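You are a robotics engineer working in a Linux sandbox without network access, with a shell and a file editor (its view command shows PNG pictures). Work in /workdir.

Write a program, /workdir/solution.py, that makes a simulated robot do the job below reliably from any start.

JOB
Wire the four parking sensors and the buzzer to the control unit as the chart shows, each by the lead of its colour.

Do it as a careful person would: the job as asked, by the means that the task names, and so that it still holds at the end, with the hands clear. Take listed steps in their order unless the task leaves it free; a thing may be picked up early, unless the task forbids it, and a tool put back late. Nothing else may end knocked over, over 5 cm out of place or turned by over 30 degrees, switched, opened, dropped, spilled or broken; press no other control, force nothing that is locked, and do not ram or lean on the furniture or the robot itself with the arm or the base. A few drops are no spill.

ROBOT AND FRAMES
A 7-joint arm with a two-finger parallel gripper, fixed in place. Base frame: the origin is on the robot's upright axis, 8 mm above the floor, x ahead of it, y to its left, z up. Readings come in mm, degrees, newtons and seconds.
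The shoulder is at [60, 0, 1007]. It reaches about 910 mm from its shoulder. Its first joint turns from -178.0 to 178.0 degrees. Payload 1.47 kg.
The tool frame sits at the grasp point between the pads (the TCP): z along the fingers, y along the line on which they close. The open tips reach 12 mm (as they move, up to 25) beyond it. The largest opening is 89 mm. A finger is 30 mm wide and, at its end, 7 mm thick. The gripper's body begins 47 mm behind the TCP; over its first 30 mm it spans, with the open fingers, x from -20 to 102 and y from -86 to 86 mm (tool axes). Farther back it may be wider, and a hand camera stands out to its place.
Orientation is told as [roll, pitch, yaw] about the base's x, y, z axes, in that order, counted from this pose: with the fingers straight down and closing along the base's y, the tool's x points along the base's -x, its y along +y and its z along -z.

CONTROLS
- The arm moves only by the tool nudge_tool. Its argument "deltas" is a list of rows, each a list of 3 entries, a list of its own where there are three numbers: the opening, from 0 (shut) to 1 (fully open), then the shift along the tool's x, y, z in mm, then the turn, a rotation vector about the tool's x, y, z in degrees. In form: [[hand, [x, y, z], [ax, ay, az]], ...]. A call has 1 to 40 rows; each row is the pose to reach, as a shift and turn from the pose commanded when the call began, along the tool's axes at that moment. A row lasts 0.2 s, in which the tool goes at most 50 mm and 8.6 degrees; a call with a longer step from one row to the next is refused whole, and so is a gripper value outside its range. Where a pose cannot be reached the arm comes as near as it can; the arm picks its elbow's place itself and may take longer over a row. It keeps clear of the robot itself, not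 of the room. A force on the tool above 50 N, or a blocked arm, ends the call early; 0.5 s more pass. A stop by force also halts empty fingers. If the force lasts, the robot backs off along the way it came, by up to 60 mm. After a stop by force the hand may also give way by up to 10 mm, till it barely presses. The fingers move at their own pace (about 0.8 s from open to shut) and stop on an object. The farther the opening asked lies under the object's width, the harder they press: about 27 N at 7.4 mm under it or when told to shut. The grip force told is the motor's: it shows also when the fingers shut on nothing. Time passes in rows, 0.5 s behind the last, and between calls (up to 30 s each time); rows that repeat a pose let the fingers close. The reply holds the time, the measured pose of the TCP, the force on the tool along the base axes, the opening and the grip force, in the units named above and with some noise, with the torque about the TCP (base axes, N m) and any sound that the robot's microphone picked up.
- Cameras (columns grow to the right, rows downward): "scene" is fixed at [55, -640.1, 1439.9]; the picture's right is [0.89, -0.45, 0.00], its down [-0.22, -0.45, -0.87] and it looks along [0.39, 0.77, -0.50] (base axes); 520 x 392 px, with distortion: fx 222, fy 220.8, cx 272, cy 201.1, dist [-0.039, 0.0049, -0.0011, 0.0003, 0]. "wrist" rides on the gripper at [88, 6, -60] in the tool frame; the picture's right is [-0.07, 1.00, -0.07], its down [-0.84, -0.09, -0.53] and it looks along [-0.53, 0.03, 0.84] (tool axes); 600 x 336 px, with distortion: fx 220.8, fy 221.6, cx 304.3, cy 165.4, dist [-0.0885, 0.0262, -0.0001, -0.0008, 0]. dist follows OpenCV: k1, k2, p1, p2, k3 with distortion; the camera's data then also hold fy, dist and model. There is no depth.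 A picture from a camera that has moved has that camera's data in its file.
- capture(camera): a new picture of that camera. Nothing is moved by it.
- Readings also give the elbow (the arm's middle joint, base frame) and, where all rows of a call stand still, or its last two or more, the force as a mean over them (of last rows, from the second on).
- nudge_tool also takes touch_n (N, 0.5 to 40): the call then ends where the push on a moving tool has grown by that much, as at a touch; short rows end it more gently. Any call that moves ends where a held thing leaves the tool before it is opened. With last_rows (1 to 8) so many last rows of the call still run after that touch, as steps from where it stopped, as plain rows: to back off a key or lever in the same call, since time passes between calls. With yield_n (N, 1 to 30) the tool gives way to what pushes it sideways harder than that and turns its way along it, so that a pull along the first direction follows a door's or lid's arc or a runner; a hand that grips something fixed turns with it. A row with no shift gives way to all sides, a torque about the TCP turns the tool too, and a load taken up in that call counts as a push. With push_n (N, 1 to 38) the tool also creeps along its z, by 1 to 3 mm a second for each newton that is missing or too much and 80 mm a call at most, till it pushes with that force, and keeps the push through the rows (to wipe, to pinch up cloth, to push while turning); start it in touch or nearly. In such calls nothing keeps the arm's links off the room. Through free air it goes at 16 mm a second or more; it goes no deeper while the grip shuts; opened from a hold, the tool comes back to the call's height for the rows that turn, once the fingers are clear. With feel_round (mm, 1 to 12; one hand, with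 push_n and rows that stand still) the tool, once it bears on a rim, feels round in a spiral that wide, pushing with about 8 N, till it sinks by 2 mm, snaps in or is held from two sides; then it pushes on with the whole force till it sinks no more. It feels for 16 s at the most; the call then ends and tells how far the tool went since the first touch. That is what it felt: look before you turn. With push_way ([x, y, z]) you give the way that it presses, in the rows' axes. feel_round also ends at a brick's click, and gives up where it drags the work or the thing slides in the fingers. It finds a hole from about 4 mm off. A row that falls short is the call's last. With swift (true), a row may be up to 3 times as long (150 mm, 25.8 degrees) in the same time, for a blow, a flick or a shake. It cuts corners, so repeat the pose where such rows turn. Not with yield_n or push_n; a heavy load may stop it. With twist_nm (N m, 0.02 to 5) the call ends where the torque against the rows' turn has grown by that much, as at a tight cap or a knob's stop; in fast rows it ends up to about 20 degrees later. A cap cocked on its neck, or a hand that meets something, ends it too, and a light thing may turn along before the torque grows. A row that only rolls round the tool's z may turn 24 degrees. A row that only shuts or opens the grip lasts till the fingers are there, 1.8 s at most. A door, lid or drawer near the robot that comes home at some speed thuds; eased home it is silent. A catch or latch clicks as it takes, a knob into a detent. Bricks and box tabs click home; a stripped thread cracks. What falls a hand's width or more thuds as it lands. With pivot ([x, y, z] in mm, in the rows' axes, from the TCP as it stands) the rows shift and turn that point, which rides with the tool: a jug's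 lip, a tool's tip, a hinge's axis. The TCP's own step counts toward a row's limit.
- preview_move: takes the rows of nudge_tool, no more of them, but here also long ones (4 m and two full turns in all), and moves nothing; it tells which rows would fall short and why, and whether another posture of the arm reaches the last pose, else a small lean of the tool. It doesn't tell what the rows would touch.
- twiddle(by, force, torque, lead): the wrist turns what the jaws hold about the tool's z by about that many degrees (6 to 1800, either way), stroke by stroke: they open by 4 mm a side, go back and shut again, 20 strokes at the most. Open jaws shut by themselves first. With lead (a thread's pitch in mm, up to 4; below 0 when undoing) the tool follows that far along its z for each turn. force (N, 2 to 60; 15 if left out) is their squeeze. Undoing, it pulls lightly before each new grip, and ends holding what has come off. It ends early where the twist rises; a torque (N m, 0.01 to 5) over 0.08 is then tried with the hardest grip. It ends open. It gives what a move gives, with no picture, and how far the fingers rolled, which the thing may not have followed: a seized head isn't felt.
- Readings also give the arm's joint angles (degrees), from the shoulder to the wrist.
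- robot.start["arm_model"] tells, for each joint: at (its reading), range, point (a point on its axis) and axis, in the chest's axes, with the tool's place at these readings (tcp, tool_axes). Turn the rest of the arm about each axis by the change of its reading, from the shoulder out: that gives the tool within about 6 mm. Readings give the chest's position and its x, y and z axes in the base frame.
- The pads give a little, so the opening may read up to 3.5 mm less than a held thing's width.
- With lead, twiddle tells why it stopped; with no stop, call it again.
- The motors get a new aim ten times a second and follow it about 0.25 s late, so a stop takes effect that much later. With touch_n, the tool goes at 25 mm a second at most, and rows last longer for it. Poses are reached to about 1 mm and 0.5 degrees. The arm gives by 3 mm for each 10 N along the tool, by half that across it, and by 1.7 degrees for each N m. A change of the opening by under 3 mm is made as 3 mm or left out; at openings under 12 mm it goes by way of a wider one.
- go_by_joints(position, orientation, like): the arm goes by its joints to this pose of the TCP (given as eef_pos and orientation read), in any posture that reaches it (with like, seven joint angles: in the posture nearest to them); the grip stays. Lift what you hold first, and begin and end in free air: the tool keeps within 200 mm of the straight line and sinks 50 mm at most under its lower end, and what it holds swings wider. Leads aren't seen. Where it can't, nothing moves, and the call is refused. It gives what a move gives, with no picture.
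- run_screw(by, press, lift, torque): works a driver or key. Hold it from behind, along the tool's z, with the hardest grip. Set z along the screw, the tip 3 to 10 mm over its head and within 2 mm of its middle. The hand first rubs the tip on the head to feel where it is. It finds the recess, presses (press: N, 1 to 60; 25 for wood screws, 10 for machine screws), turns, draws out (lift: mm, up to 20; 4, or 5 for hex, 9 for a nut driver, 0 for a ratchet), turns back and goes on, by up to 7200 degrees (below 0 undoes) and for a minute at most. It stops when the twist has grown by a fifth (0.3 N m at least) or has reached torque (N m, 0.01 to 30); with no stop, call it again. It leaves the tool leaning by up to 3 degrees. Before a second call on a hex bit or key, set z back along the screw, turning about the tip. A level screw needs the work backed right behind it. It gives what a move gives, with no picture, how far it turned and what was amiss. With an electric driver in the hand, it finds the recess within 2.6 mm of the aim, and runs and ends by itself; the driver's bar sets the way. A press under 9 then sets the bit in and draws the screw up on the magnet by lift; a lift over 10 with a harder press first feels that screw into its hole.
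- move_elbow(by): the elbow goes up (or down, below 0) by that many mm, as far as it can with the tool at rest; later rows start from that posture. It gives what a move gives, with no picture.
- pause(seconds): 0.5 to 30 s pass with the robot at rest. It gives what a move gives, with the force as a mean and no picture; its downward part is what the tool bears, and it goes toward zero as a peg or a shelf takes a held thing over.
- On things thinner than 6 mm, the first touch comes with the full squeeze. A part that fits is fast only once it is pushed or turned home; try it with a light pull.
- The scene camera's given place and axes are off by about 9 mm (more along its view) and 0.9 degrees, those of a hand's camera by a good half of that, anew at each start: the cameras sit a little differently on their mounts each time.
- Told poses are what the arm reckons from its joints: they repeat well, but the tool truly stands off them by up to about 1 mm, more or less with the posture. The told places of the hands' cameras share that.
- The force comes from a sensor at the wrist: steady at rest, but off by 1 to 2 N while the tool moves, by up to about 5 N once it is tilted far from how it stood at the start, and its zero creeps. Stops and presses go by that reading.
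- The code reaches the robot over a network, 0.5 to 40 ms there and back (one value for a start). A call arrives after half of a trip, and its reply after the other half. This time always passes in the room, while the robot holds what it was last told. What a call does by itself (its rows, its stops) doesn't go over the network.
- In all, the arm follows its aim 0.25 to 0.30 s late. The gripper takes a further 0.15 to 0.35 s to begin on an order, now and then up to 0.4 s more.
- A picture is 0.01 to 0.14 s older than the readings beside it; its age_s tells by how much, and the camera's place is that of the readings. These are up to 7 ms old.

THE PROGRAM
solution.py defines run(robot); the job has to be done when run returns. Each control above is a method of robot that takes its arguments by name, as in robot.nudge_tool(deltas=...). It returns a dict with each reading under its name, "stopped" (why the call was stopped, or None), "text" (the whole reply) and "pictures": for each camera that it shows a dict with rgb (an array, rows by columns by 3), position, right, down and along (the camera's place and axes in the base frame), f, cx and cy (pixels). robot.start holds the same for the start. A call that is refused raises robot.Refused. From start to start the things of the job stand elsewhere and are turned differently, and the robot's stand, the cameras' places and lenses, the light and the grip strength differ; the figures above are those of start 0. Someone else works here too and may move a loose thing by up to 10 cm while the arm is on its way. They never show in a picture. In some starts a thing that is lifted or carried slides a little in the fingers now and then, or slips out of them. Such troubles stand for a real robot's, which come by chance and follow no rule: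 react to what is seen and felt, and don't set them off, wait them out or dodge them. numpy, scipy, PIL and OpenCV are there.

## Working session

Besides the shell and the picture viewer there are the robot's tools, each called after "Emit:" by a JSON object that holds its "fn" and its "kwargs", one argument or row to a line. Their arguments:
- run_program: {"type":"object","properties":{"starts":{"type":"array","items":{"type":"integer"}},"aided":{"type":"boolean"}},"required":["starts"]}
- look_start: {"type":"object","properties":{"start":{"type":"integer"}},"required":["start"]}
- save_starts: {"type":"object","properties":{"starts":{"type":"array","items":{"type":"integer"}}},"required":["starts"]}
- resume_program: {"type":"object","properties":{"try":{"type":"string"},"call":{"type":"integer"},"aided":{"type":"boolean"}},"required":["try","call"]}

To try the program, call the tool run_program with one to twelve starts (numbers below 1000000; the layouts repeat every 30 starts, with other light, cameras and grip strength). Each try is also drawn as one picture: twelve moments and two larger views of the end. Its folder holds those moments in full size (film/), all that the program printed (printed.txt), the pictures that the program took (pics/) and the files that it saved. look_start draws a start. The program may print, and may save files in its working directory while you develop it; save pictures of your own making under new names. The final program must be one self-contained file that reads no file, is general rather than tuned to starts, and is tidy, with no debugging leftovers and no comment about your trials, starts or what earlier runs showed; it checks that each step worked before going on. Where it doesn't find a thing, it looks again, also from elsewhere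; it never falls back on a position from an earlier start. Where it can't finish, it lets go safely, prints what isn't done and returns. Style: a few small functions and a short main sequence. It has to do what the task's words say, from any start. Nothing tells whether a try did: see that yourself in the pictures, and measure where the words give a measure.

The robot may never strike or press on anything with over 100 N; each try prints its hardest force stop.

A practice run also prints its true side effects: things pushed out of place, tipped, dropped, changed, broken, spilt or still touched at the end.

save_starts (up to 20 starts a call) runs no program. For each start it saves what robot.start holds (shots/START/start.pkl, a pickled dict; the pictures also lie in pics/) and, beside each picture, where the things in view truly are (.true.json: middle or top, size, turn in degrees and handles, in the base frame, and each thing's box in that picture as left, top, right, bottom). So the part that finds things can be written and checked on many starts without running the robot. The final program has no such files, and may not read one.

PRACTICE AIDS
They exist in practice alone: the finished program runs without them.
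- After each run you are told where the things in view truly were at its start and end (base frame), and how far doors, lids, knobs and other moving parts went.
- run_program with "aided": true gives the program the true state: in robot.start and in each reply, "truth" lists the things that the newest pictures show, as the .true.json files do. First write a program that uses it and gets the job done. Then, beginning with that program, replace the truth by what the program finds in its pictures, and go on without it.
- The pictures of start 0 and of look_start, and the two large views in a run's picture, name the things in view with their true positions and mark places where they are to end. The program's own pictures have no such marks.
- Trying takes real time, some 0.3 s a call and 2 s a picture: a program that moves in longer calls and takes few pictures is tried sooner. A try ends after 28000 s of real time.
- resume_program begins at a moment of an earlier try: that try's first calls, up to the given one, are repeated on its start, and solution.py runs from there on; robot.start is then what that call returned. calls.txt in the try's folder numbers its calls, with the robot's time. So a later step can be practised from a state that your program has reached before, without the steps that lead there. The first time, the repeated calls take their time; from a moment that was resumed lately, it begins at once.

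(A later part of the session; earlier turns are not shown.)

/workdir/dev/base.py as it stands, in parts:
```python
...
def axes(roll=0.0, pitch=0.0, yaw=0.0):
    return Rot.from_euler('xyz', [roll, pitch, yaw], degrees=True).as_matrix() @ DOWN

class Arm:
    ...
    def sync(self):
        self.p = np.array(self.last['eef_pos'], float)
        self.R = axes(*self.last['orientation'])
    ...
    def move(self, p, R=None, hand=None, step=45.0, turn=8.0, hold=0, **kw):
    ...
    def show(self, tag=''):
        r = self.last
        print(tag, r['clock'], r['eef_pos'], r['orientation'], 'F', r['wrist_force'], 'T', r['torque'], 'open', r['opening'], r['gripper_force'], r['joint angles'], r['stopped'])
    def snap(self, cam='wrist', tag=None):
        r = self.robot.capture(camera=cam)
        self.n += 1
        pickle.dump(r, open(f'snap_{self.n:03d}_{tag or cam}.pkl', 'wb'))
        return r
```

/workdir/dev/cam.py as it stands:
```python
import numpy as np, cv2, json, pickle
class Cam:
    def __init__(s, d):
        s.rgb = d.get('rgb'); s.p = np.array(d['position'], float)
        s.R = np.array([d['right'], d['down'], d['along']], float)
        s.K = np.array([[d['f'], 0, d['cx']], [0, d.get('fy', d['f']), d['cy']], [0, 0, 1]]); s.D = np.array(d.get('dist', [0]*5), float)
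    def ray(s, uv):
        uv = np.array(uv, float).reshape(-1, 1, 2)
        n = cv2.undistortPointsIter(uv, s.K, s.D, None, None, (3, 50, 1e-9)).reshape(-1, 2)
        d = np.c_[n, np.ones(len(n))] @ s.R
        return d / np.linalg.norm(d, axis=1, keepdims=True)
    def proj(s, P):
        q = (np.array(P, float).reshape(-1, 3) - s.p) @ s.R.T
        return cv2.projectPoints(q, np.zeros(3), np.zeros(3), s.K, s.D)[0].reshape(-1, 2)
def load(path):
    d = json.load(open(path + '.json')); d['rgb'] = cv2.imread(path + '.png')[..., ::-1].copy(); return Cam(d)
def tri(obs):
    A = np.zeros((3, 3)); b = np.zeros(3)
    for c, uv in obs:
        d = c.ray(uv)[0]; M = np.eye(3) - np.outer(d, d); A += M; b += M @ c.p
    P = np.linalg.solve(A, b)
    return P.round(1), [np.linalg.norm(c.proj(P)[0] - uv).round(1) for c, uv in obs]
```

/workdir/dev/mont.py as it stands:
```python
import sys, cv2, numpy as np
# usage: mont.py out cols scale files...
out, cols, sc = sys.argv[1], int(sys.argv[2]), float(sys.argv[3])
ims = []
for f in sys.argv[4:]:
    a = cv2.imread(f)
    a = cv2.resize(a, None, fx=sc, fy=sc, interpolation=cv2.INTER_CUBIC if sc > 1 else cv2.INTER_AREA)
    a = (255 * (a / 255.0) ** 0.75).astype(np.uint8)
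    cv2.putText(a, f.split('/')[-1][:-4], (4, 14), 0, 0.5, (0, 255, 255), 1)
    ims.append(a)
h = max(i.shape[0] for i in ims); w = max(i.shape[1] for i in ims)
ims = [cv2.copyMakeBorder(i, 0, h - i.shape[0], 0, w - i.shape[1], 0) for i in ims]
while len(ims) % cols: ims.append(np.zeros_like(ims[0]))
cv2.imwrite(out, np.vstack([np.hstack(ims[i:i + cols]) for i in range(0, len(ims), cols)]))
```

View /workdir/v/a.png

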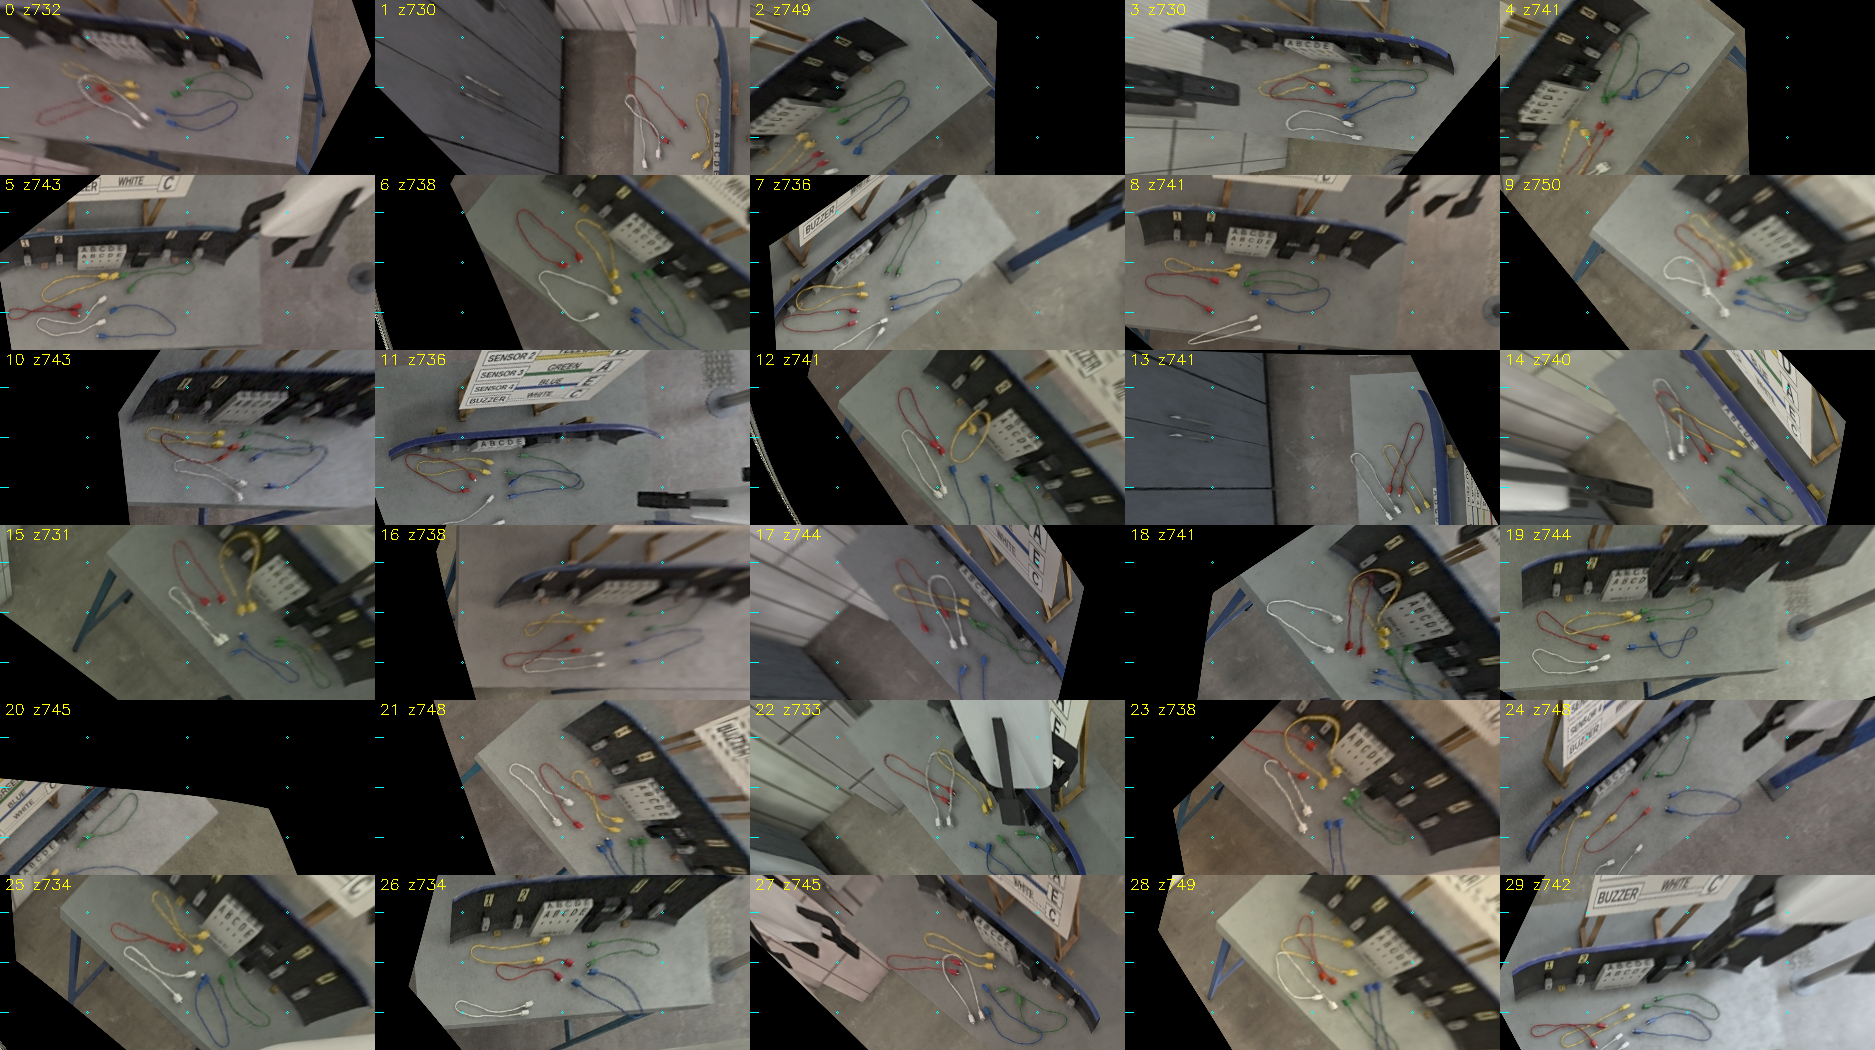

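```bash
cd /workdir; cat > dev/t3.py <<'EOF'
from cam import *
for s in range(40):
    d=pickle.load(open(f'/workdir/shots/{s}/start.pkl','rb'))
    th=json.load(open(f'/workdir/shots/{s}/pics/000_scene.true.json'))['things']+json.load(open(f'/workdir/shots/{s}/pics/000_wrist.true.json'))['things']
    L={t['name'].split()[0]:np.array(t['centre']) for t in th if 'lead' in t['name']}
    P={tuple(t['centre']) for t in th if 'plug' in t['name']}
    m=np.mean(list(L.values()),0)-[60,0,0]
    e=np.array(d['eef_pos'])-[60,0,0]
    r=[np.hypot(p[0]-60,p[1]) for p in P]
    sc=d['pictures']['scene']; w=d['pictures']['wrist']
    print(s,len(L),len(P),'az %.0f r %.0f'%(np.degrees(np.arctan2(m[1],m[0])),np.hypot(*m[:2])),'plug r %.0f-%.0f'%(min(r),max(r)),'eef az %.0f r %.0f z %.0f'%(np.degrees(np.arctan2(e[1],e[0])),np.hypot(*e[:2]),e[2]),w['f'],w['rgb'].shape,sc['rgb'].shape,w['model'],w['dist'][:2],set(t['name'] for t in th if 'lead' not in t['name'] and 'plug' not in t['name']),set(tuple(t['size']) for t in th if 'size' in t))
EOF
cd dev; python3 t3.py
```

```text
0 5 9 az 18 r 500 plug r 377-587 eef az 64 r 463 z 1024 220.8 (336, 600, 3) (392, 520, 3) radial [-0.0885  0.0262] set() {(15.0, 15.0, 46.0)}
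1 5 10 az -62 r 518 plug r 423-637 eef az -43 r 489 z 1061 231.0 (336, 600, 3) (392, 520, 3) radial [-0.1015  0.0312] set() {(15.0, 15.0, 46.0)}
2 5 10 az 58 r 542 plug r 430-637 eef az 59 r 337 z 1082 240.2 (336, 600, 3) (392, 520, 3) radial [-0.1325  0.0233] set() {(15.0, 15.0, 46.0)}
3 5 10 az -10 r 523 plug r 384-632 eef az -33 r 478 z 1090 211.7 (336, 600, 3) (392, 520, 3) radial [-0.0926  0.0355] set() {(15.0, 15.0, 46.0)}
4 5 10 az 46 r 514 plug r 407-614 eef az 24 r 396 z 1033 245.6 (336, 600, 3) (392, 520, 3) radial [-0.1311  0.0239] set() {(15.0, 15.0, 46.0)}
5 5 10 az 45 r 543 plug r 442-606 eef az 21 r 335 z 1090 254.7 (336, 600, 3) (392, 520, 3) radial [-0.1028  0.0126] set() {(15.0, 15.0, 46.0)}
6 5 10 az -20 r 464 plug r 331-564 eef az -18 r 433 z 1110 249.2 (336, 600, 3) (392, 520, 3) radial [-0.1366  0.0276] set() {(15.0, 15.0, 46.0)}
7 5 10 az 36 r 465 plug r 326-525 eef az -15 r 399 z 1050 237.9 (336, 600, 3) (392, 520, 3) radial [-0.1473  0.0325] set() {(15.0, 15.0, 46.0)}
8 5 10 az 38 r 524 plug r 360-611 eef az -5 r 458 z 1021 264.8 (336, 600, 3) (392, 520, 3) radial [-0.1009  0.0195] set() {(15.0, 15.0, 46.0)}
9 5 10 az -22 r 525 plug r 360-579 eef az 21 r 335 z 1106 265.6 (336, 600, 3) (392, 520, 3) radial [-0.0893  0.0199] set() {(15.0, 15.0, 46.0)}
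10 5 10 az -20 r 508 plug r 352-593 eef az -62 r 368 z 1054 269.4 (336, 600, 3) (392, 520, 3) radial [-0.1355  0.0295] set() {(15.0, 15.0, 46.0)}
11 5 10 az 41 r 472 plug r 332-540 eef az 21 r 335 z 1094 269.8 (336, 600, 3) (392, 520, 3) radial [-0.0955  0.0159] set() {(15.0, 15.0, 46.0)}
12 5 10 az -15 r 435 plug r 311-587 eef az -67 r 423 z 1020 237.6 (336, 600, 3) (392, 520, 3) radial [-0.1365  0.0448] set() {(15.0, 15.0, 46.0)}
13 5 10 az -58 r 407 plug r 315-534 eef az -65 r 450 z 1064 210.9 (336, 600, 3) (392, 520, 3) radial [-0.093   0.0244] set() {(15.0, 15.0, 46.0)}
14 5 10 az -20 r 463 plug r 362-552 eef az -51 r 351 z 1068 245.6 (336, 600, 3) (392, 520, 3) radial [-0.1493  0.0316] set() {(15.0, 15.0, 46.0)}
15 5 10 az -21 r 582 plug r 441-626 eef az -9 r 332 z 1065 237.4 (336, 600, 3) (392, 520, 3) radial [-0.1573  0.0334] set() {(15.0, 15.0, 46.0)}
16 5 10 az -15 r 452 plug r 349-587 eef az -42 r 488 z 1053 251.5 (336, 600, 3) (392, 520, 3) radial [-0.126   0.0312] set() {(15.0, 15.0, 46.0)}
17 5 10 az -9 r 483 plug r 329-588 eef az 36 r 377 z 1078 274.1 (336, 600, 3) (392, 520, 3) radial [-0.1519  0.0307] set() {(15.0, 15.0, 46.0)}
18 5 10 az -29 r 463 plug r 348-525 eef az -0 r 474 z 1035 234.2 (336, 600, 3) (392, 520, 3) radial [-0.0979  0.0329] set() {(15.0, 15.0, 46.0)}
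19 5 10 az 31 r 533 plug r 451-576 eef az 60 r 476 z 1111 313.5 (336, 600, 3) (392, 520, 3) radial [-0.0962 -0.0083] set() {(15.0, 15.0, 46.0)}
20 5 10 az 78 r 509 plug r 453-585 eef az 119 r 435 z 1100 257.6 (336, 600, 3) (392, 520, 3) radial [-0.1019  0.0212] set() {(15.0, 15.0, 46.0)}
21 5 10 az -19 r 414 plug r 343-539 eef az -70 r 395 z 1020 298.5 (336, 600, 3) (392, 520, 3) radial [-0.115   0.0078] set() {(15.0, 15.0, 46.0)}
22 5 10 az -20 r 448 plug r 334-508 eef az -62 r 492 z 1017 253.4 (336, 600, 3) (392, 520, 3) radial [-0.0907  0.0073] set() {(15.0, 15.0, 46.0)}
23 5 10 az -1 r 517 plug r 380-705 eef az -18 r 377 z 1022 260.2 (336, 600, 3) (392, 520, 3) radial [-0.1525  0.024 ] set() {(15.0, 15.0, 46.0)}
24 5 10 az 29 r 426 plug r 336-579 eef az 12 r 404 z 1046 247.6 (336, 600, 3) (392, 520, 3) radial [-0.1068  0.0319] set() {(15.0, 15.0, 46.0)}
25 5 10 az 0 r 503 plug r 385-638 eef az -26 r 387 z 1024 273.4 (336, 600, 3) (392, 520, 3) radial [-0.1297  0.0245] set() {(15.0, 15.0, 46.0)}
26 5 10 az 4 r 493 plug r 371-628 eef az -42 r 417 z 1115 236.3 (336, 600, 3) (392, 520, 3) radial [-0.1121  0.037 ] set() {(15.0, 15.0, 46.0)}
27 5 10 az -19 r 469 plug r 340-604 eef az 8 r 344 z 1043 252.9 (336, 600, 3) (392, 520, 3) radial [-0.1395  0.0426] set() {(15.0, 15.0, 46.0)}
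28 5 10 az -11 r 474 plug r 390-649 eef az -39 r 486 z 1031 225.8 (336, 600, 3) (392, 520, 3) radial [-0.1492  0.0403] set() {(15.0, 15.0, 46.0)}
29 5 10 az 44 r 366 plug r 324-444 eef az 60 r 391 z 1103 239.9 (336, 600, 3) (392, 520, 3) radial [-0.1458  0.0345] set() {(15.0, 15.0, 46.0)}
30 5 10 az 18 r 500 plug r 377-587 eef az -18 r 405 z 1050 302.3 (336, 600, 3) (392, 520, 3) radial [-0.1544  0.0314] set() {(15.0, 15.0, 46.0)}
31 5 10 az -62 r 518 plug r 423-637 eef az -45 r 490 z 1038 264.7 (336, 600, 3) (392, 520, 3) radial [-0.1447  0.0263] set() {(15.0, 15.0, 46.0)}
32 5 10 az 58 r 542 plug r 430-637 eef az 66 r 441 z 1070 283.7 (336, 600, 3) (392, 520, 3) radial [-0.1364  0.032 ] set() {(15.0, 15.0, 46.0)}
33 5 10 az -10 r 523 plug r 384-632 eef az 36 r 484 z 1023 250.8 (336, 600, 3) (392, 520, 3) radial [-0.1008  0.0401] set() {(15.0, 15.0, 46.0)}
34 5 10 az 46 r 514 plug r 407-614 eef az 36 r 442 z 1065 225.1 (336, 600, 3) (392, 520, 3) radial [-0.1044  0.0343] set() {(15.0, 15.0, 46.0)}
35 5 10 az 45 r 543 plug r 442-606 eef az 48 r 399 z 1033 249.3 (336, 600, 3) (392, 520, 3) radial [-0.0967  0.02  ] set() {(15.0, 15.0, 46.0)}
36 5 10 az -20 r 464 plug r 331-564 eef az -19 r 335 z 1064 252.5 (336, 600, 3) (392, 520, 3) radial [-0.0815  0.0109] set() {(15.0, 15.0, 46.0)}
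37 5 10 az 36 r 465 plug r 326-525 eef az 33 r 378 z 1109 207.2 (336, 600, 3) (392, 520, 3) radial [-0.0903  0.0356] set() {(15.0, 15.0, 46.0)}
38 5 10 az 38 r 524 plug r 360-611 eef az -7 r 332 z 1071 251.7 (336, 600, 3) (392, 520, 3) radial [-0.1302  0.0312] set() {(15.0, 15.0, 46.0)}
39 5 10 az -22 r 525 plug r 360-579 eef az -33 r 456 z 1104 261.5 (336, 600, 3) (392, 520, 3) radial [-0.0926  0.0084] set() {(15.0, 15.0, 46.0)}
```

```bash
cd /workdir; cat dev/base.py > solution.py; cat >> solution.py <<'EOF'

def run(robot):
    a = Arm(robot)
    a.move([560, 100, 900], axes(0, 0, -87), hand=0.3); a.show()
    a.move([560, 100, 770]); a.show()
    a.move([560, 100, 745], touch_n=3, step=2); a.show('touch'); print(a.last['text'])
    a.move([560, 100, 830]); 
    psi = -87.5; th = 18
    u = np.array([np.cos(np.radians(psi)), np.sin(np.radians(psi)), 0])
    c = np.array([582, 182, 739.0])
    fwd = 15 * np.cos(np.radians(th)) + 25 * np.sin(np.radians(th)) + 3
    low = 25 * np.cos(np.radians(th)) + 15 * np.sin(np.radians(th))
    g = c + u * (11 - fwd); g[2] = 732 + 1.5 + low
    a.move(g + [0, 0, 60], axes(0, -th, psi), hand=0.35); a.show(); a.snap()
    a.move(g, touch_n=5); a.show(); a.snap()
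    a.move(g, hand=0); a.show(); r = a.snap(); print([t for t in r['truth'] if 'yellow' in t['name']])
    a.move(g + [0, 0, 70]); a.show(); r = a.snap(); print([t for t in r['truth'] if 'yellow' in t['name']]); a.snap('scene')
    psi = -6.6
    u = np.array([np.cos(np.radians(psi)), np.sin(np.radians(psi)), 0])
    h = np.array([669.9, 144.3, 776.0])
    home = h - u * fwd + [0, 0, g[2] - 739.5]
    a.move(home - u * 60, axes(0, -th, psi)); a.show(); r = a.snap(); print([t for t in r['truth'] if 'yellow' in t['name']]); a.snap('scene')
    a.move(home - u * 35); a.show(); r = a.snap()
    a.move(home - u * 22); a.show(); r = a.snap(); print([t for t in r['truth'] if 'yellow' in t['name']])
    a.move(home, touch_n=3, step=2); a.show(); r = a.snap(); print([t for t in r['truth'] if 'yellow' in t['name']])
    way = [float(v) for v in a.R.T @ u]
    a.move(a.p, hold=5, push_n=15, feel_round=6, push_way=way); a.sync(); a.show('felt'); print(a.last['text'])
    r = a.snap(); print([t for t in r['truth'] if 'yellow' in t['name']]); a.snap('scene')
EOF
```

```text
(no output)
```

Emit:
{"fn": "run_program", "kwargs": {
  "starts": [0],
  "aided": true
}}

```text
start 0: the program ran to its end; ended at 35 s after 25 calls; force stops 0; side effects: aid yellow lead b is still touched; picture: runs/004_start0/film.png
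truly, at the start (base frame, mm): red lead middle [485.0, 432.0, 734.0]; red plug middle [530.0, 276.0, 739.0], turned 125.0 degrees; red plug middle [566.0, 298.0, 739.0], turned 156.0 degrees; yellow lead middle [606.0, 330.0, 734.0]; yellow plug middle [540.0, 181.0, 739.0], turned 67.0 degrees; green lead middle [584.0, -155.0, 734.0]; green plug middle [547.0, 18.0, 739.0], turned -90.0 degrees; green plug middle [595.0, -31.0, 739.0], turned -135.0 degrees; blue lead middle [465.0, -96.0, 734.0]; blue plug middle [435.0, 34.0, 739.0], turned -39.0 degrees; blue plug middle [479.0, 76.0, 739.0], turned -60.0 degrees; white lead middle [533.0, 273.0, 737.0]; white plug middle [427.0, 160.0, 739.0], turned -149.0 degrees; white plug middle [458.0, 132.0, 739.0], turned 52.0 degrees
truly, at the end (base frame, mm): red lead middle [485.0, 432.0, 734.0]; red plug middle [566.0, 298.0, 739.0], turned -166.0 degrees; yellow lead middle [616.0, 285.0, 744.0]; yellow plug middle [652.0, 142.0, 779.0], turned -7.0 degrees; green lead middle [584.0, -155.0, 734.0]; green plug middle [547.0, 18.0, 739.0], turned -90.0 degrees; green plug middle [595.0, -31.0, 739.0], turned -135.0 degrees; blue lead middle [465.0, -96.0, 734.0]; white lead middle [533.0, 273.0, 737.0]
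'centre': [540.0, 181.0, 739.0], 'size': [15.0, 15.0, 46.0], 'yaw': 159.0, 'tilt': 90, 'foot_top_z': [732.0, 747.0]}, {'name': 'yellow plug', 'centre': [637.0, 148.0, 775.0], 'size': [15.0, 15.0, 46.0], 'yaw': 50.0, 'tilt': 90, 'foot_top_z': [768.0, 783.0]}]
STOP stopped in row 8: the force on the tool changed by as much as was asked; the commanded pose now lies on the row's line, as far along as the tool got
 21.6 [633.4, 149.5, 798.7] [0.3, -17.8, -6.7] F [-1.4, 0.8, -0.1] T [-0.1, -0.03, -0.04] open 15.1 27.1 [21.2, 27.9, -6.0, 115.4, -10.9, 20.5, -147.4] stopped in row 8: the force on the tool changed by as much as was asked; the commanded pose now lies on the row's line, as far along as the tool got
[{'name': 'yellow lead', 'centre': [615.0, 287.0, 741.0], 'corners': [[628.0, 381.0, 734.0], [539.0, 202.0, 739.0], [627.0, 150.0, 775.0], [691.0, 373.0, 734.0]], 'top_z': 775.0}, {'name': 'yellow plug', 'centre': [540.0, 181.0, 739.0], 'size': [15.0, 15.0, 46.0], 'yaw': 158.0, 'tilt': 90, 'foot_top_z': [732.0, 747.0]}, {'name': 'yellow plug', 'centre': [648.0, 148.0, 775.0], 'size': [15.0, 15.0, 46.0], 'yaw': 51.0, 'tilt': 90, 'foot_top_z': [767.0, 783.0]}]
STOP stopped in row 6: it sank and bears again, or is held from two sides; the commanded pose is now the measured one
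felt 35.0 [640.4, 143.2, 803.6] [0.8, -11.5, -6.5] F [-0.2, 0.6, -0.6] T [-0.08, 0.01, -0.03] open 14.8 26.6 [14.6, 29.7, -0.1, 108.6, -6.5, 30.8, -153.8] stopped in row 6: it sank and bears again, or is held from two sides; the commanded pose is now the measured one
clock: 35.0
eef_pos: [640.4, 143.2, 803.6]
orientation: [0.8, -11.5, -6.5]
wrist_force: [-0.2, 0.6, -0.6]
mean force: [-8.66, 1.53, 1.57]
torque: [-0.08, 0.01, -0.03]
opening: 14.8
gripper_force: 26.6
joint angles: [14.6, 29.7, -0.1, 108.6, -6.5, 30.8, -153.8]
elbow: [244.0, 48.0, 1235.9]
joints allow a turn about the tool's z of: [360.0, -50.0]
the tool went since the first touch: [6.9, -6.5, 6.1]
chest position: [-0.1, -0.0, 1006.8]
chest axes: [[1.0, 0.0, 0.0], [0.0, 1.0, 0.0], [0.0, 0.0, 1.0]]
stopped in row 6: it sank and bears again, or is held from two sides; the commanded pose is now the measured one
[{'name': 'yellow lead', 'centre': [616.0, 285.0, 744.0], 'corners': [[628.0, 381.0, 734.0], [539.0, 202.0, 739.0], [631.0, 144.0, 781.0], [691.0, 371.0, 734.0]], 'top_z': 781.0}, {'name': 'yellow plug', 'centre': [652.0, 142.0, 779.0], 'size': [15.0, 15.0, 46.0], 'yaw': -7.0, 'tilt': 84, 'foot_top_z': [769.0, 789.0]}]
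```

```bash
cd /workdir; cut -c1-700 runs/004_start0/printed.txt | head -36; ls runs/004_start0/pics/*wrist.png; python3 dev/mont.py v/a.png 3 1.07 $(ls runs/004_start0/pics/*wrist.png | tail -9)
```

```text
 2.8 [560.5, 99.8, 899.7] [-0.1, -0.1, -87.2] F [-0.3, 0.2, 0.2] T [-0.02, -0.06, 0.0] open 26.5 0.0 [33.0, 12.8, -23.0, 113.7, 6.0, 54.7, -85.8] None
 3.9 [560.3, 100.4, 770.5] [0.0, -0.2, -87.1] F [0.3, 0.2, 0.3] T [-0.03, 0.03, 0.01] open 26.5 0.1 [31.3, 26.7, -20.3, 118.9, 14.7, 36.8, -91.7] None
STOP stopped in row 9: the force on the tool changed by as much as was asked; the commanded pose now lies on the row's line, as far along as the tool got
touch 6.2 [560.3, 100.5, 757.2] [0.0, -0.2, -87.1] F [-0.3, -0.1, 0.9] T [0.0, -0.01, 0.01] open 26.5 0.0 [30.5, 28.4, -19.3, 118.9, 15.5, 35.0, -92.3] stopped in row 9: the force on the tool changed by as much as was asked; the commanded pose now lies on the row's line, as far along as the tool got
clock: 6.2
eef_pos: [560.3, 100.5, 757.2]
orientation: [0.0, -0.2, -87.1]
wrist_force: [-0.3, -0.1, 0.9]
torque: [0.0, -0.01, 0.01]
opening: 26.5
gripper_force: 0.0
joint angles: [30.5, 28.4, -19.3, 118.9, 15.5, 35.0, -92.3]
elbow: [226.0, 77.9, 1241.0]
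joints allow a turn about the tool's z of: [300.0, -130.0]
chest position: [-0.1, -0.0, 1006.8]
chest axes: [[1.0, 0.0, 0.0], [0.0, 1.0, 0.0], [0.0, 0.0, 1.0]]
stopped in row 9: the force on the tool changed by as much as was asked; the commanded pose now lies on the row's line, as far along as the tool got
 9.1 [581.3, 194.9, 821.9] [0.0, -17.9, -87.3] F [-0.2, 0.4, 0.0] T [-0.06, -0.02, 0.01] open 31.7 0.1 [47.3, 33.9, -25.0, 98.9, -3.4, 56.9, -65.3] None
 12.8 [581.5, 196.5, 762.4] [0.0, -17.9, -87.4] F [0.0, 0.3, 0.0] T [-0.04, -0.01, 0.0] open 31.7 0.1 [45.6, 40.0, -22.8, 99.6, -2.4, 50.2, -64.1] None
 14.2 [581.5, 196.5, 762.4] [0.0, -17.9, -87.4] F [-0.1, 0.2, 0.0] T [-0.04, -0.02, 0.01] open 14.8 26.7 [45.6, 40.0, -22.8, 99.6, -2.4, 50.2, -64.1] None
[{'name': 'yellow lead', 'centre': [606.0, 330.0, 734.0], 'corners': [[635.0, 449.0, 734.0], [539.0, 202.0, 739.0], [582.0, 204.0, 739.0], [663.0, 435.0, 734.0]], 'top_z': 739.0}, {'name': 'yellow plug', 'centre': [540.0, 181.0, 739.0], 'size': [15.0, 15.0, 46.0], 'yaw': 67.0, 'tilt': 90, 'foot_top_z': [732.0, 747.0]}, {'name': 'yellow plug', 'centre': [583.0, 183.0, 739.0], 'size': [15.0, 15.0, 46.0], 'yaw': 3.0, 'tilt': 90, 'foot_top_z': [732.0, 747.0]}]
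 15.2 [580.3, 195.6, 832.1] [-0.1, -17.9, -87.3] F [-0.2, -0.1, 0.0] T [0.02, -0.02, 0.01] open 14.8 26.7 [46.4, 32.5, -23.7, 98.6, -4.8, 58.3, -64.6] None
[{'name': 'yellow lead', 'centre': [605.0, 326.0, 751.0], 'corners': [[636.0, 441.0, 734.0], [539.0, 202.0, 739.0], [581.0, 203.0, 809.0], [664.0, 431.0, 735.0]], 'top_z': 809.0}, {'name': 'yellow plug', 'centre': [540.0, 181.0, 739.0], 'size': [15.0, 15.0, 46.0], 'yaw': 110.0, 'tilt': 90, 'foot_top_z': [732.0, 747.0]}, {'name': 'yellow plug', 'centre': [582.0, 182.0, 809.0], 'size': [15.0, 15.0, 46.0], 'yaw': 6.0, 'tilt': 90, 'foot_top_z': [802.0, 817.0]}]
 17.9 [585.5, 154.2, 798.8] [0.1, -18.2, -6.5] F [0.0, 1.0, 0.2] T [-0.12, 0.01, -0.05] open 15.1 26.7 [24.2, 21.6, -7.3, 125.8, -16.1, 16.7, -141.0] None
[{'name': 'yellow lead', 'centre': [600.0, 285.0, 742.0], 'corners': [[628.0, 380.0, 734.0], [539.0, 202.0, 739.0], [579.0, 155.0, 775.0], [685.0, 361.0, 734.0]], 'top_z': 775.0}, {'name': 'yellow plug', 'centre': [540.0, 181.0, 739.0], 'size': [15.0, 15.0, 46.0], 'yaw': 152.0, 'tilt': 90, 'foot_top_z': [732.0, 747.0]}, {'name': 'yellow plug', 'centre': [600.0, 153.0, 775.0], 'size': [15.0, 15.0, 46.0], 'yaw': 86.0, 'tilt': 90, 'foot_top_z': [768.0, 783.0]}]
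 18.8 [610.3, 151.4, 798.5] [0.3, -17.8, -6.7] F [-0.1, 0.6, 0.1] T [-0.07, -0.01, -0.03] open 15.1 27.0 [21.2, 24.8, -5.3, 120.5, -14.0, 18.9, -144.0] None
 19.6 [623.4, 150.0, 798.7] [0.3, -17.8, -6.7] F [0.0, 0.6, -0.1] T [-0.08, -0.01, -0.04] open 15.1 26.9 [22.2, 26.5, -6.7, 117.8, -11.1, 19.7, -146.8] None
[{'name': 'yellow lead', 'centre': [612.0, 286.0, 742.0], 'corners': [[628.0, 381.0, 734.0], [539.0, 202.0, 739.0], [616.0, 151.0, 775.0], [691.0, 369.0, 734.0]], 'top_z': 775.0}, {'name': 'yellow plug', 'centre': [540.0, 181.0, 739.0], 'size': [15.0, 15.0, 46.0], 'yaw': 159.0, 'tilt': 90, 'foot_top_z': [732.0, 747.0]}, {'name': 'yellow plug', 'centre': [637.0, 148.0, 775.0], 'size': [15.0, 15.0, 46.0], 'yaw': 50.0, 'tilt': 90, 'foot_top_z': [768.0, 783.0]}]
STOP stopped in row 8: the force on the tool changed by as much as was asked; the commanded pose now lies on the row's line, as far along as the tool got
 21.6 [633.4, 149.5, 798.7] [0.3, -17.8, -6.7] F [-1.4, 0.8, -0.1] T [-0.1, -0.03, -0.04] open 15.1 27.1 [21.2, 27.9, -6.0, 115.4, -10.9, 20.5, -147.4] stopped in row 8: the force on the tool changed by as much as was asked; the commanded pose now lies on the row's line, as far along as the tool got
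[{'name': 'yellow lead', 'centre': [615.0, 287.0, 741.0], 'corners': [[628.0, 381.0, 734.0], [539.0, 202.0, 739.0], [627.0, 150.0, 775.0], [691.0, 373.0, 734.0]], 'top_z': 775.0}, {'name': 'yellow plug', 'centre': [540.0, 181.0, 739.0], 'size': [15.0, 15.0, 46.0], 'yaw': 158.0, 'tilt': 90, 'foot_top_z': [732.0, 747.0]}, {'name': 'yellow plug', 'centre': [648.0, 148.0, 775.0], 'size': [15.0, 15.0, 46.0], 'yaw': 51.0, 'tilt': 90, 'foot_top_z': [767.0, 783.0]}]
STOP stopped in row 6: it sank and bears again, or is held from two sides; the commanded pose is now the measured one
felt 35.0 [640.4, 143.2, 803.6] [0.8, -11.5, -6.5] F [-0.2, 0.6, -0.6] T [-0.08, 0.01, -0.03] open 14.8 26.6 [14.6, 29.7, -0.1, 108.6, -6.5, 30.8, -153.8] stopped in row 6: it sank and bears again, or is held from two sides; the commanded pose is now the measured one
clock: 35.0
eef_pos: [640.4, 143.2, 803.6]
orientation: [0.8, -11.5, -6.5]
runs/004_start0/pics/000_wrist.png
runs/004_start0/pics/007_wrist.png
runs/004_start0/pics/010_wrist.png
runs/004_start0/pics/012_wrist.png
runs/004_start0/pics/014_wrist.png
runs/004_start0/pics/017_wrist.png
runs/004_start0/pics/020_wrist.png
runs/004_start0/pics/022_wrist.png
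runs/004_start0/pics/024_wrist.png
runs/004_start0/pics/027_wrist.png
```

View /workdir/v/a.png

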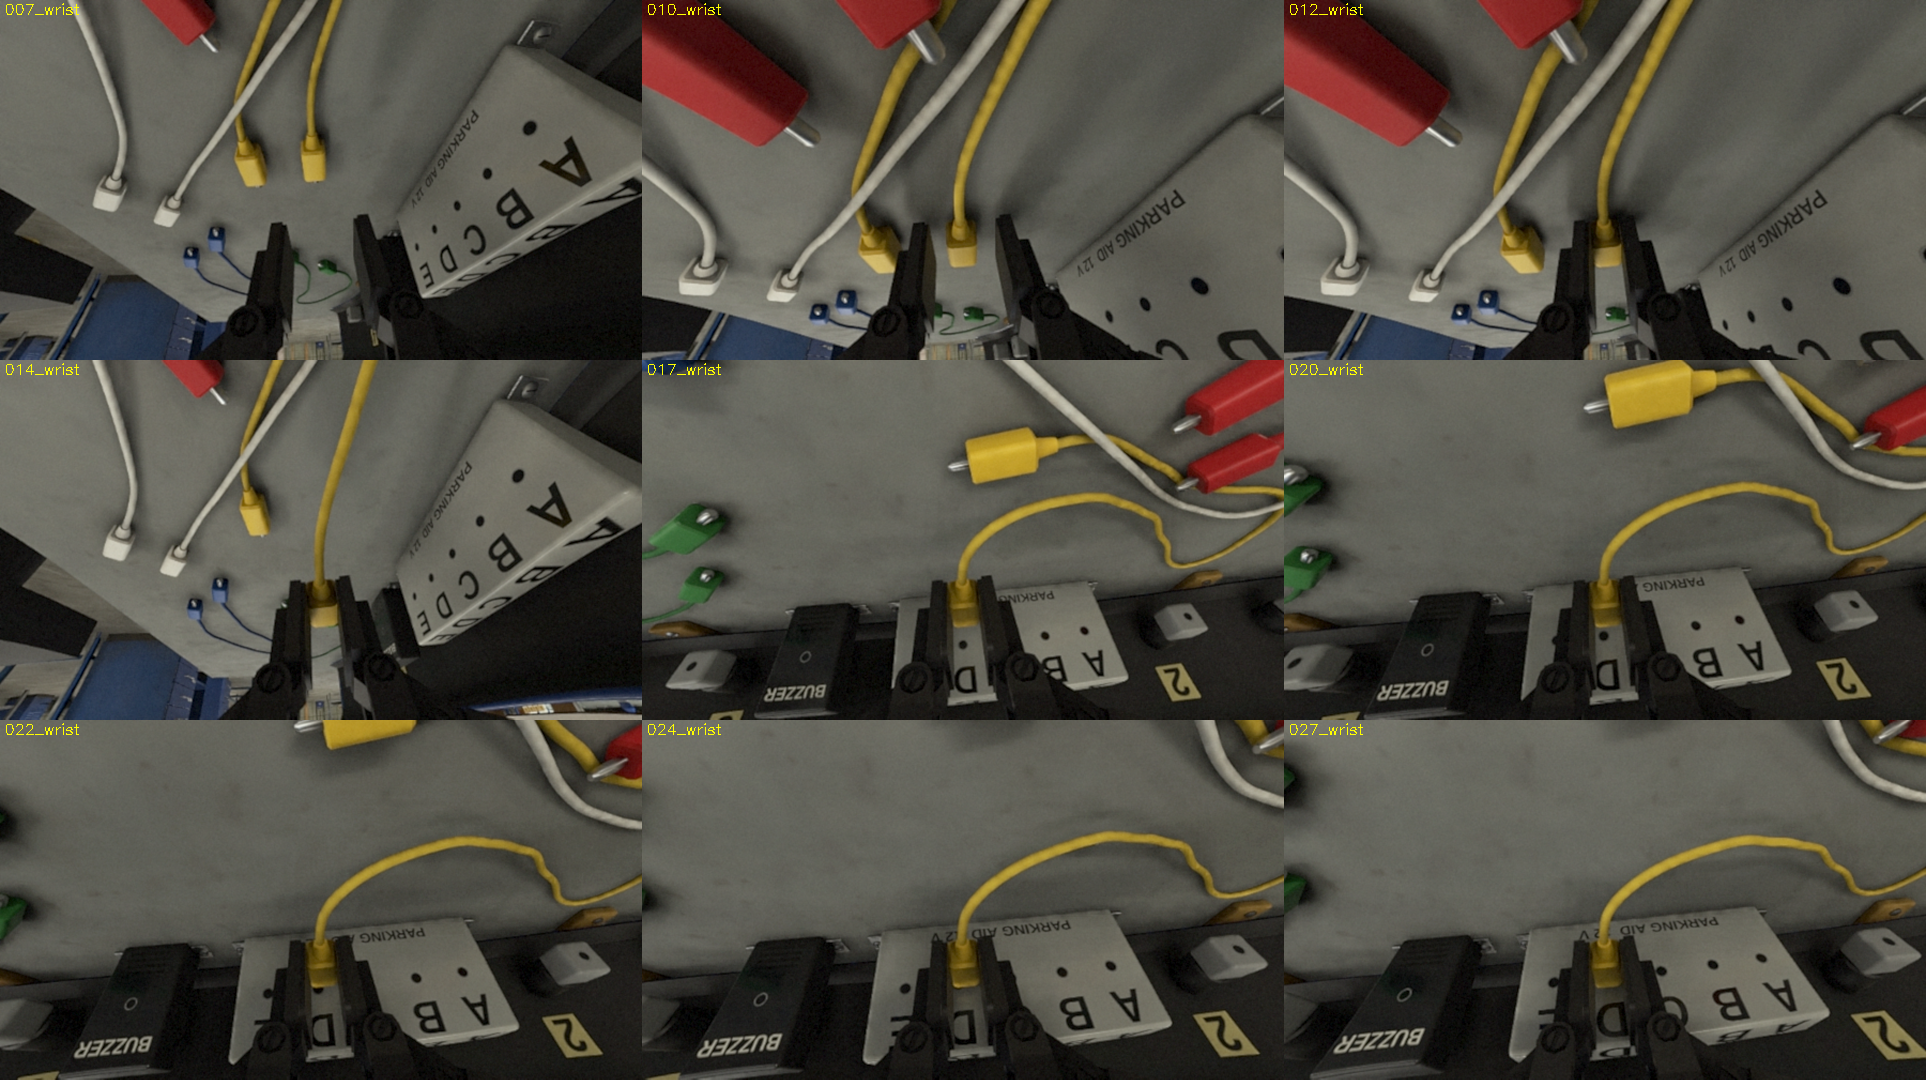

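```bash
cd /workdir; cat runs/004_start0/calls.txt | tr '\n' ';'; cat dev/base.py > solution.py; cat >> solution.py <<'EOF'

def run(robot):
    a = Arm(robot); a.hand = 0
    th = 18
    fwd = 15 * np.cos(np.radians(th)) + 25 * np.sin(np.radians(th)) + 3
    psi = -6.6
    u = np.array([np.cos(np.radians(psi)), np.sin(np.radians(psi)), 0]); v = np.cross([0, 0, 1], u); z = np.array([0, 0, 1.])
    h = np.array([671, 139.5, 777.0])
    home = h - u * fwd + [0, 0, 23.3]
    R = axes(0, -th, psi)
    def rel(tag):
        r = a.last
        d = np.array(r['eef_pos']) - home; F = np.array(r.get('mean force', r['wrist_force']))
        extra = {k: w for k, w in r.items() if 'sound' in k or 'hear' in k}
        print(tag, 'pos %.1f %.1f %.1f' % (d @ u, d @ v, d[2]), 'F %.1f %.1f %.1f' % (F @ u, F @ v, F[2]), r['orientation'], r['opening'], extra, (r['stopped'] or '')[:40])
    for dy, dz in [(-3, 0), (-2, 0), (-1, 0), (1, 0), (2, 0), (3, 0), (0, -3), (0, -2), (0, -1), (0, 1), (0, 2), (0, 3), (0, 0)]:
        o = home + v * dy + z * dz
        a.move(o - u * 17, R, hold=1); 
        a.move(o - u * 2, touch_n=3, step=2); rel(f'{dy} {dz}')
        a.move(o - u * 17, R); 
    a.snap()
    for d in list(range(-14, 9)):
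        a.move(home + u * d, R, hold=2); rel(f'push {d}')
    print(a.last['text'])
    r = a.snap(); print([t for t in r['truth'] if 'yellow' in t['name']])
    for d in list(range(8, -16, -1)):
        a.move(home + u * d, R, hold=2); rel(f'pull {d}')
    r = a.snap(); print([t for t in r['truth'] if 'yellow' in t['name']])
EOF
```

```text
1 2.8 s nudge_tool;2 3.9 s nudge_tool;3 6.2 s nudge_tool;4 7.2 s nudge_tool;5 9.1 s nudge_tool;6 9.1 s capture;7 12.8 s nudge_tool;8 12.8 s capture;9 14.2 s nudge_tool;10 14.2 s capture;11 15.2 s nudge_tool;12 15.2 s capture;13 15.2 s capture;14 17.9 s nudge_tool;15 17.9 s capture;16 17.9 s capture;17 18.8 s nudge_tool;18 18.8 s capture;19 19.6 s nudge_tool;20 19.6 s capture;21 21.6 s nudge_tool;22 21.6 s capture;23 35.0 s nudge_tool;24 35.0 s capture;25 35.0 s capture;
```

Emit:
{"fn": "resume_program", "kwargs": {
  "try": "004_start0",
  "call": 17,
  "aided": true
}}

```text
start 0: the program ran to its end; ended at 113 s after 89 calls; force stops 0; side effects: aid yellow lead b is still touched; picture: runs/005_start0/film.png
truly, at the start (base frame, mm): red lead middle [485.0, 432.0, 734.0]; red plug middle [530.0, 276.0, 739.0], turned 125.0 degrees; red plug middle [566.0, 298.0, 739.0], turned 156.0 degrees; yellow lead middle [606.0, 330.0, 734.0]; yellow plug middle [540.0, 181.0, 739.0], turned 67.0 degrees; green lead middle [584.0, -155.0, 734.0]; green plug middle [547.0, 18.0, 739.0], turned -90.0 degrees; green plug middle [595.0, -31.0, 739.0], turned -135.0 degrees; blue lead middle [465.0, -96.0, 734.0]; blue plug middle [435.0, 34.0, 739.0], turned -39.0 degrees; blue plug middle [479.0, 76.0, 739.0], turned -60.0 degrees; white lead middle [533.0, 273.0, 737.0]; white plug middle [427.0,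 160.0, 739.0], turned -149.0 degrees; white plug middle [458.0, 132.0, 739.0], turned 52.0 degrees
truly, at the end (base frame, mm): red lead middle [485.0, 432.0, 734.0]; red plug middle [566.0, 298.0, 739.0], turned 102.0 degrees; yellow lead middle [617.0, 284.0, 743.0]; yellow plug middle [654.0, 142.0, 778.0], turned -35.0 degrees; green lead middle [584.0, -155.0, 734.0]; green plug middle [547.0, 18.0, 739.0], turned -90.0 degrees; green plug middle [595.0, -31.0, 739.0], turned -135.0 degrees; blue lead middle [465.0, -96.0, 734.0]; white lead middle [533.0, 273.0, 737.0]
37.1]
joints allow a turn about the tool's z of: [360.0, -50.0]
chest position: [-0.7, -0.1, 1007.1]
chest axes: [[1.0, 0.0, 0.0008], [0.0, 1.0, 0.0001], [-0.0008, -0.0001, 1.0]]
[{'name': 'yellow lead', 'centre': [618.0, 284.0, 742.0], 'corners': [[624.0, 378.0, 734.0], [539.0, 202.0, 739.0], [635.0, 144.0, 777.0], [692.0, 371.0, 734.0]], 'top_z': 777.0}, {'name': 'yellow plug', 'centre': [656.0, 142.0, 777.0], 'size': [15.0, 15.0, 46.0], 'yaw': 84.0, 'tilt': 90, 'foot_top_z': [769.0, 784.0]}]
pull 8 pos -3.2 0.9 0.2 F -26.8 -3.1 8.5 [-0.5, -16.4, -6.3] 14.8 {} 
pull 7 pos -3.2 0.8 0.2 F -23.8 -1.9 7.2 [-0.4, -16.4, -6.3] 14.8 {} 
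pull 6 pos -3.3 0.8 0.1 F -21.8 -1.9 6.5 [-0.4, -16.5, -6.3] 14.8 {} 
pull 5 pos -3.3 0.8 0.1 F -19.8 -1.9 5.8 [-0.4, -16.6, -6.3] 14.8 {} 
pull 4 pos -3.4 0.7 0.0 F -16.8 -0.7 4.4 [-0.3, -16.7, -6.4] 14.8 {} 
pull 3 pos -3.4 0.7 0.0 F -14.9 -0.7 3.8 [-0.3, -16.8, -6.4] 14.8 {} 
pull 2 pos -3.5 0.7 -0.1 F -13.0 -0.7 3.1 [-0.3, -17.0, -6.4] 14.8 {} 
pull 1 pos -3.6 0.6 -0.2 F -9.9 0.3 1.8 [-0.2, -17.1, -6.4] 14.8 {} 
pull 0 pos -3.6 0.6 -0.2 F -7.7 0.4 1.0 [-0.1, -17.3, -6.4] 14.8 {} 
pull -1 pos -3.7 0.6 -0.3 F -5.7 0.4 0.3 [-0.1, -17.4, -6.5] 14.8 {} 
pull -2 pos -3.7 0.8 -0.5 F -2.9 1.8 -1.2 [0.0, -17.5, -6.5] 14.8 {} 
pull -3 pos -3.7 0.8 -0.5 F -1.3 2.5 -2.3 [0.0, -17.6, -6.5] 14.8 {} 
pull -4 pos -3.8 0.7 -0.5 F 0.1 2.8 -3.1 [0.0, -17.7, -6.5] 14.8 {} 
pull -5 pos -3.9 0.7 -0.6 F 3.2 3.7 -4.6 [0.1, -17.9, -6.5] 14.8 {} 
pull -6 pos -3.9 0.7 -0.6 F 3.3 3.7 -4.7 [0.1, -17.9, -6.5] 14.8 {} 
pull -7 pos -3.9 0.7 -0.7 F 5.3 3.8 -5.4 [0.1, -18.0, -6.6] 14.8 {} 
pull -8 pos -4.0 0.6 -0.7 F 8.5 4.9 -6.9 [0.2, -18.2, -6.5] 14.8 {} 
pull -9 pos -4.1 0.6 -0.7 F 10.6 5.0 -7.6 [0.2, -18.3, -6.6] 15.1 {} 
pull -10 pos -4.1 0.6 -0.8 F 12.7 5.1 -8.3 [0.2, -18.4, -6.6] 15.1 {} 
pull -11 pos -4.5 0.1 0.2 F 14.7 5.6 -8.3 [0.3, -18.6, -6.6] 15.1 {} 
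pull -12 pos -5.6 0.3 0.5 F 14.9 5.5 -7.6 [0.3, -18.7, -6.6] 15.1 {} 
pull -13 pos -6.4 -0.3 1.0 F 15.1 5.4 -7.6 [0.3, -18.7, -6.6] 15.1 {} 
pull -14 pos -6.4 -0.2 1.0 F 15.1 4.7 -7.2 [0.3, -18.8, -6.7] 15.1 {} 
pull -15 pos -6.9 -0.3 1.3 F 16.6 5.3 -7.9 [0.4, -18.9, -6.7] 15.1 {} 
[{'name': 'yellow lead', 'centre': [617.0, 284.0, 743.0], 'corners': [[624.0, 378.0, 734.0], [539.0, 202.0, 739.0], [633.0, 144.0, 779.0], [692.0, 371.0, 734.0]], 'top_z': 779.0}, {'name': 'yellow plug', 'centre': [654.0, 142.0, 778.0], 'size': [15.0, 15.0, 46.0], 'yaw': -35.0, 'tilt': 88, 'foot_top_z': [769.0, 786.0]}]
```

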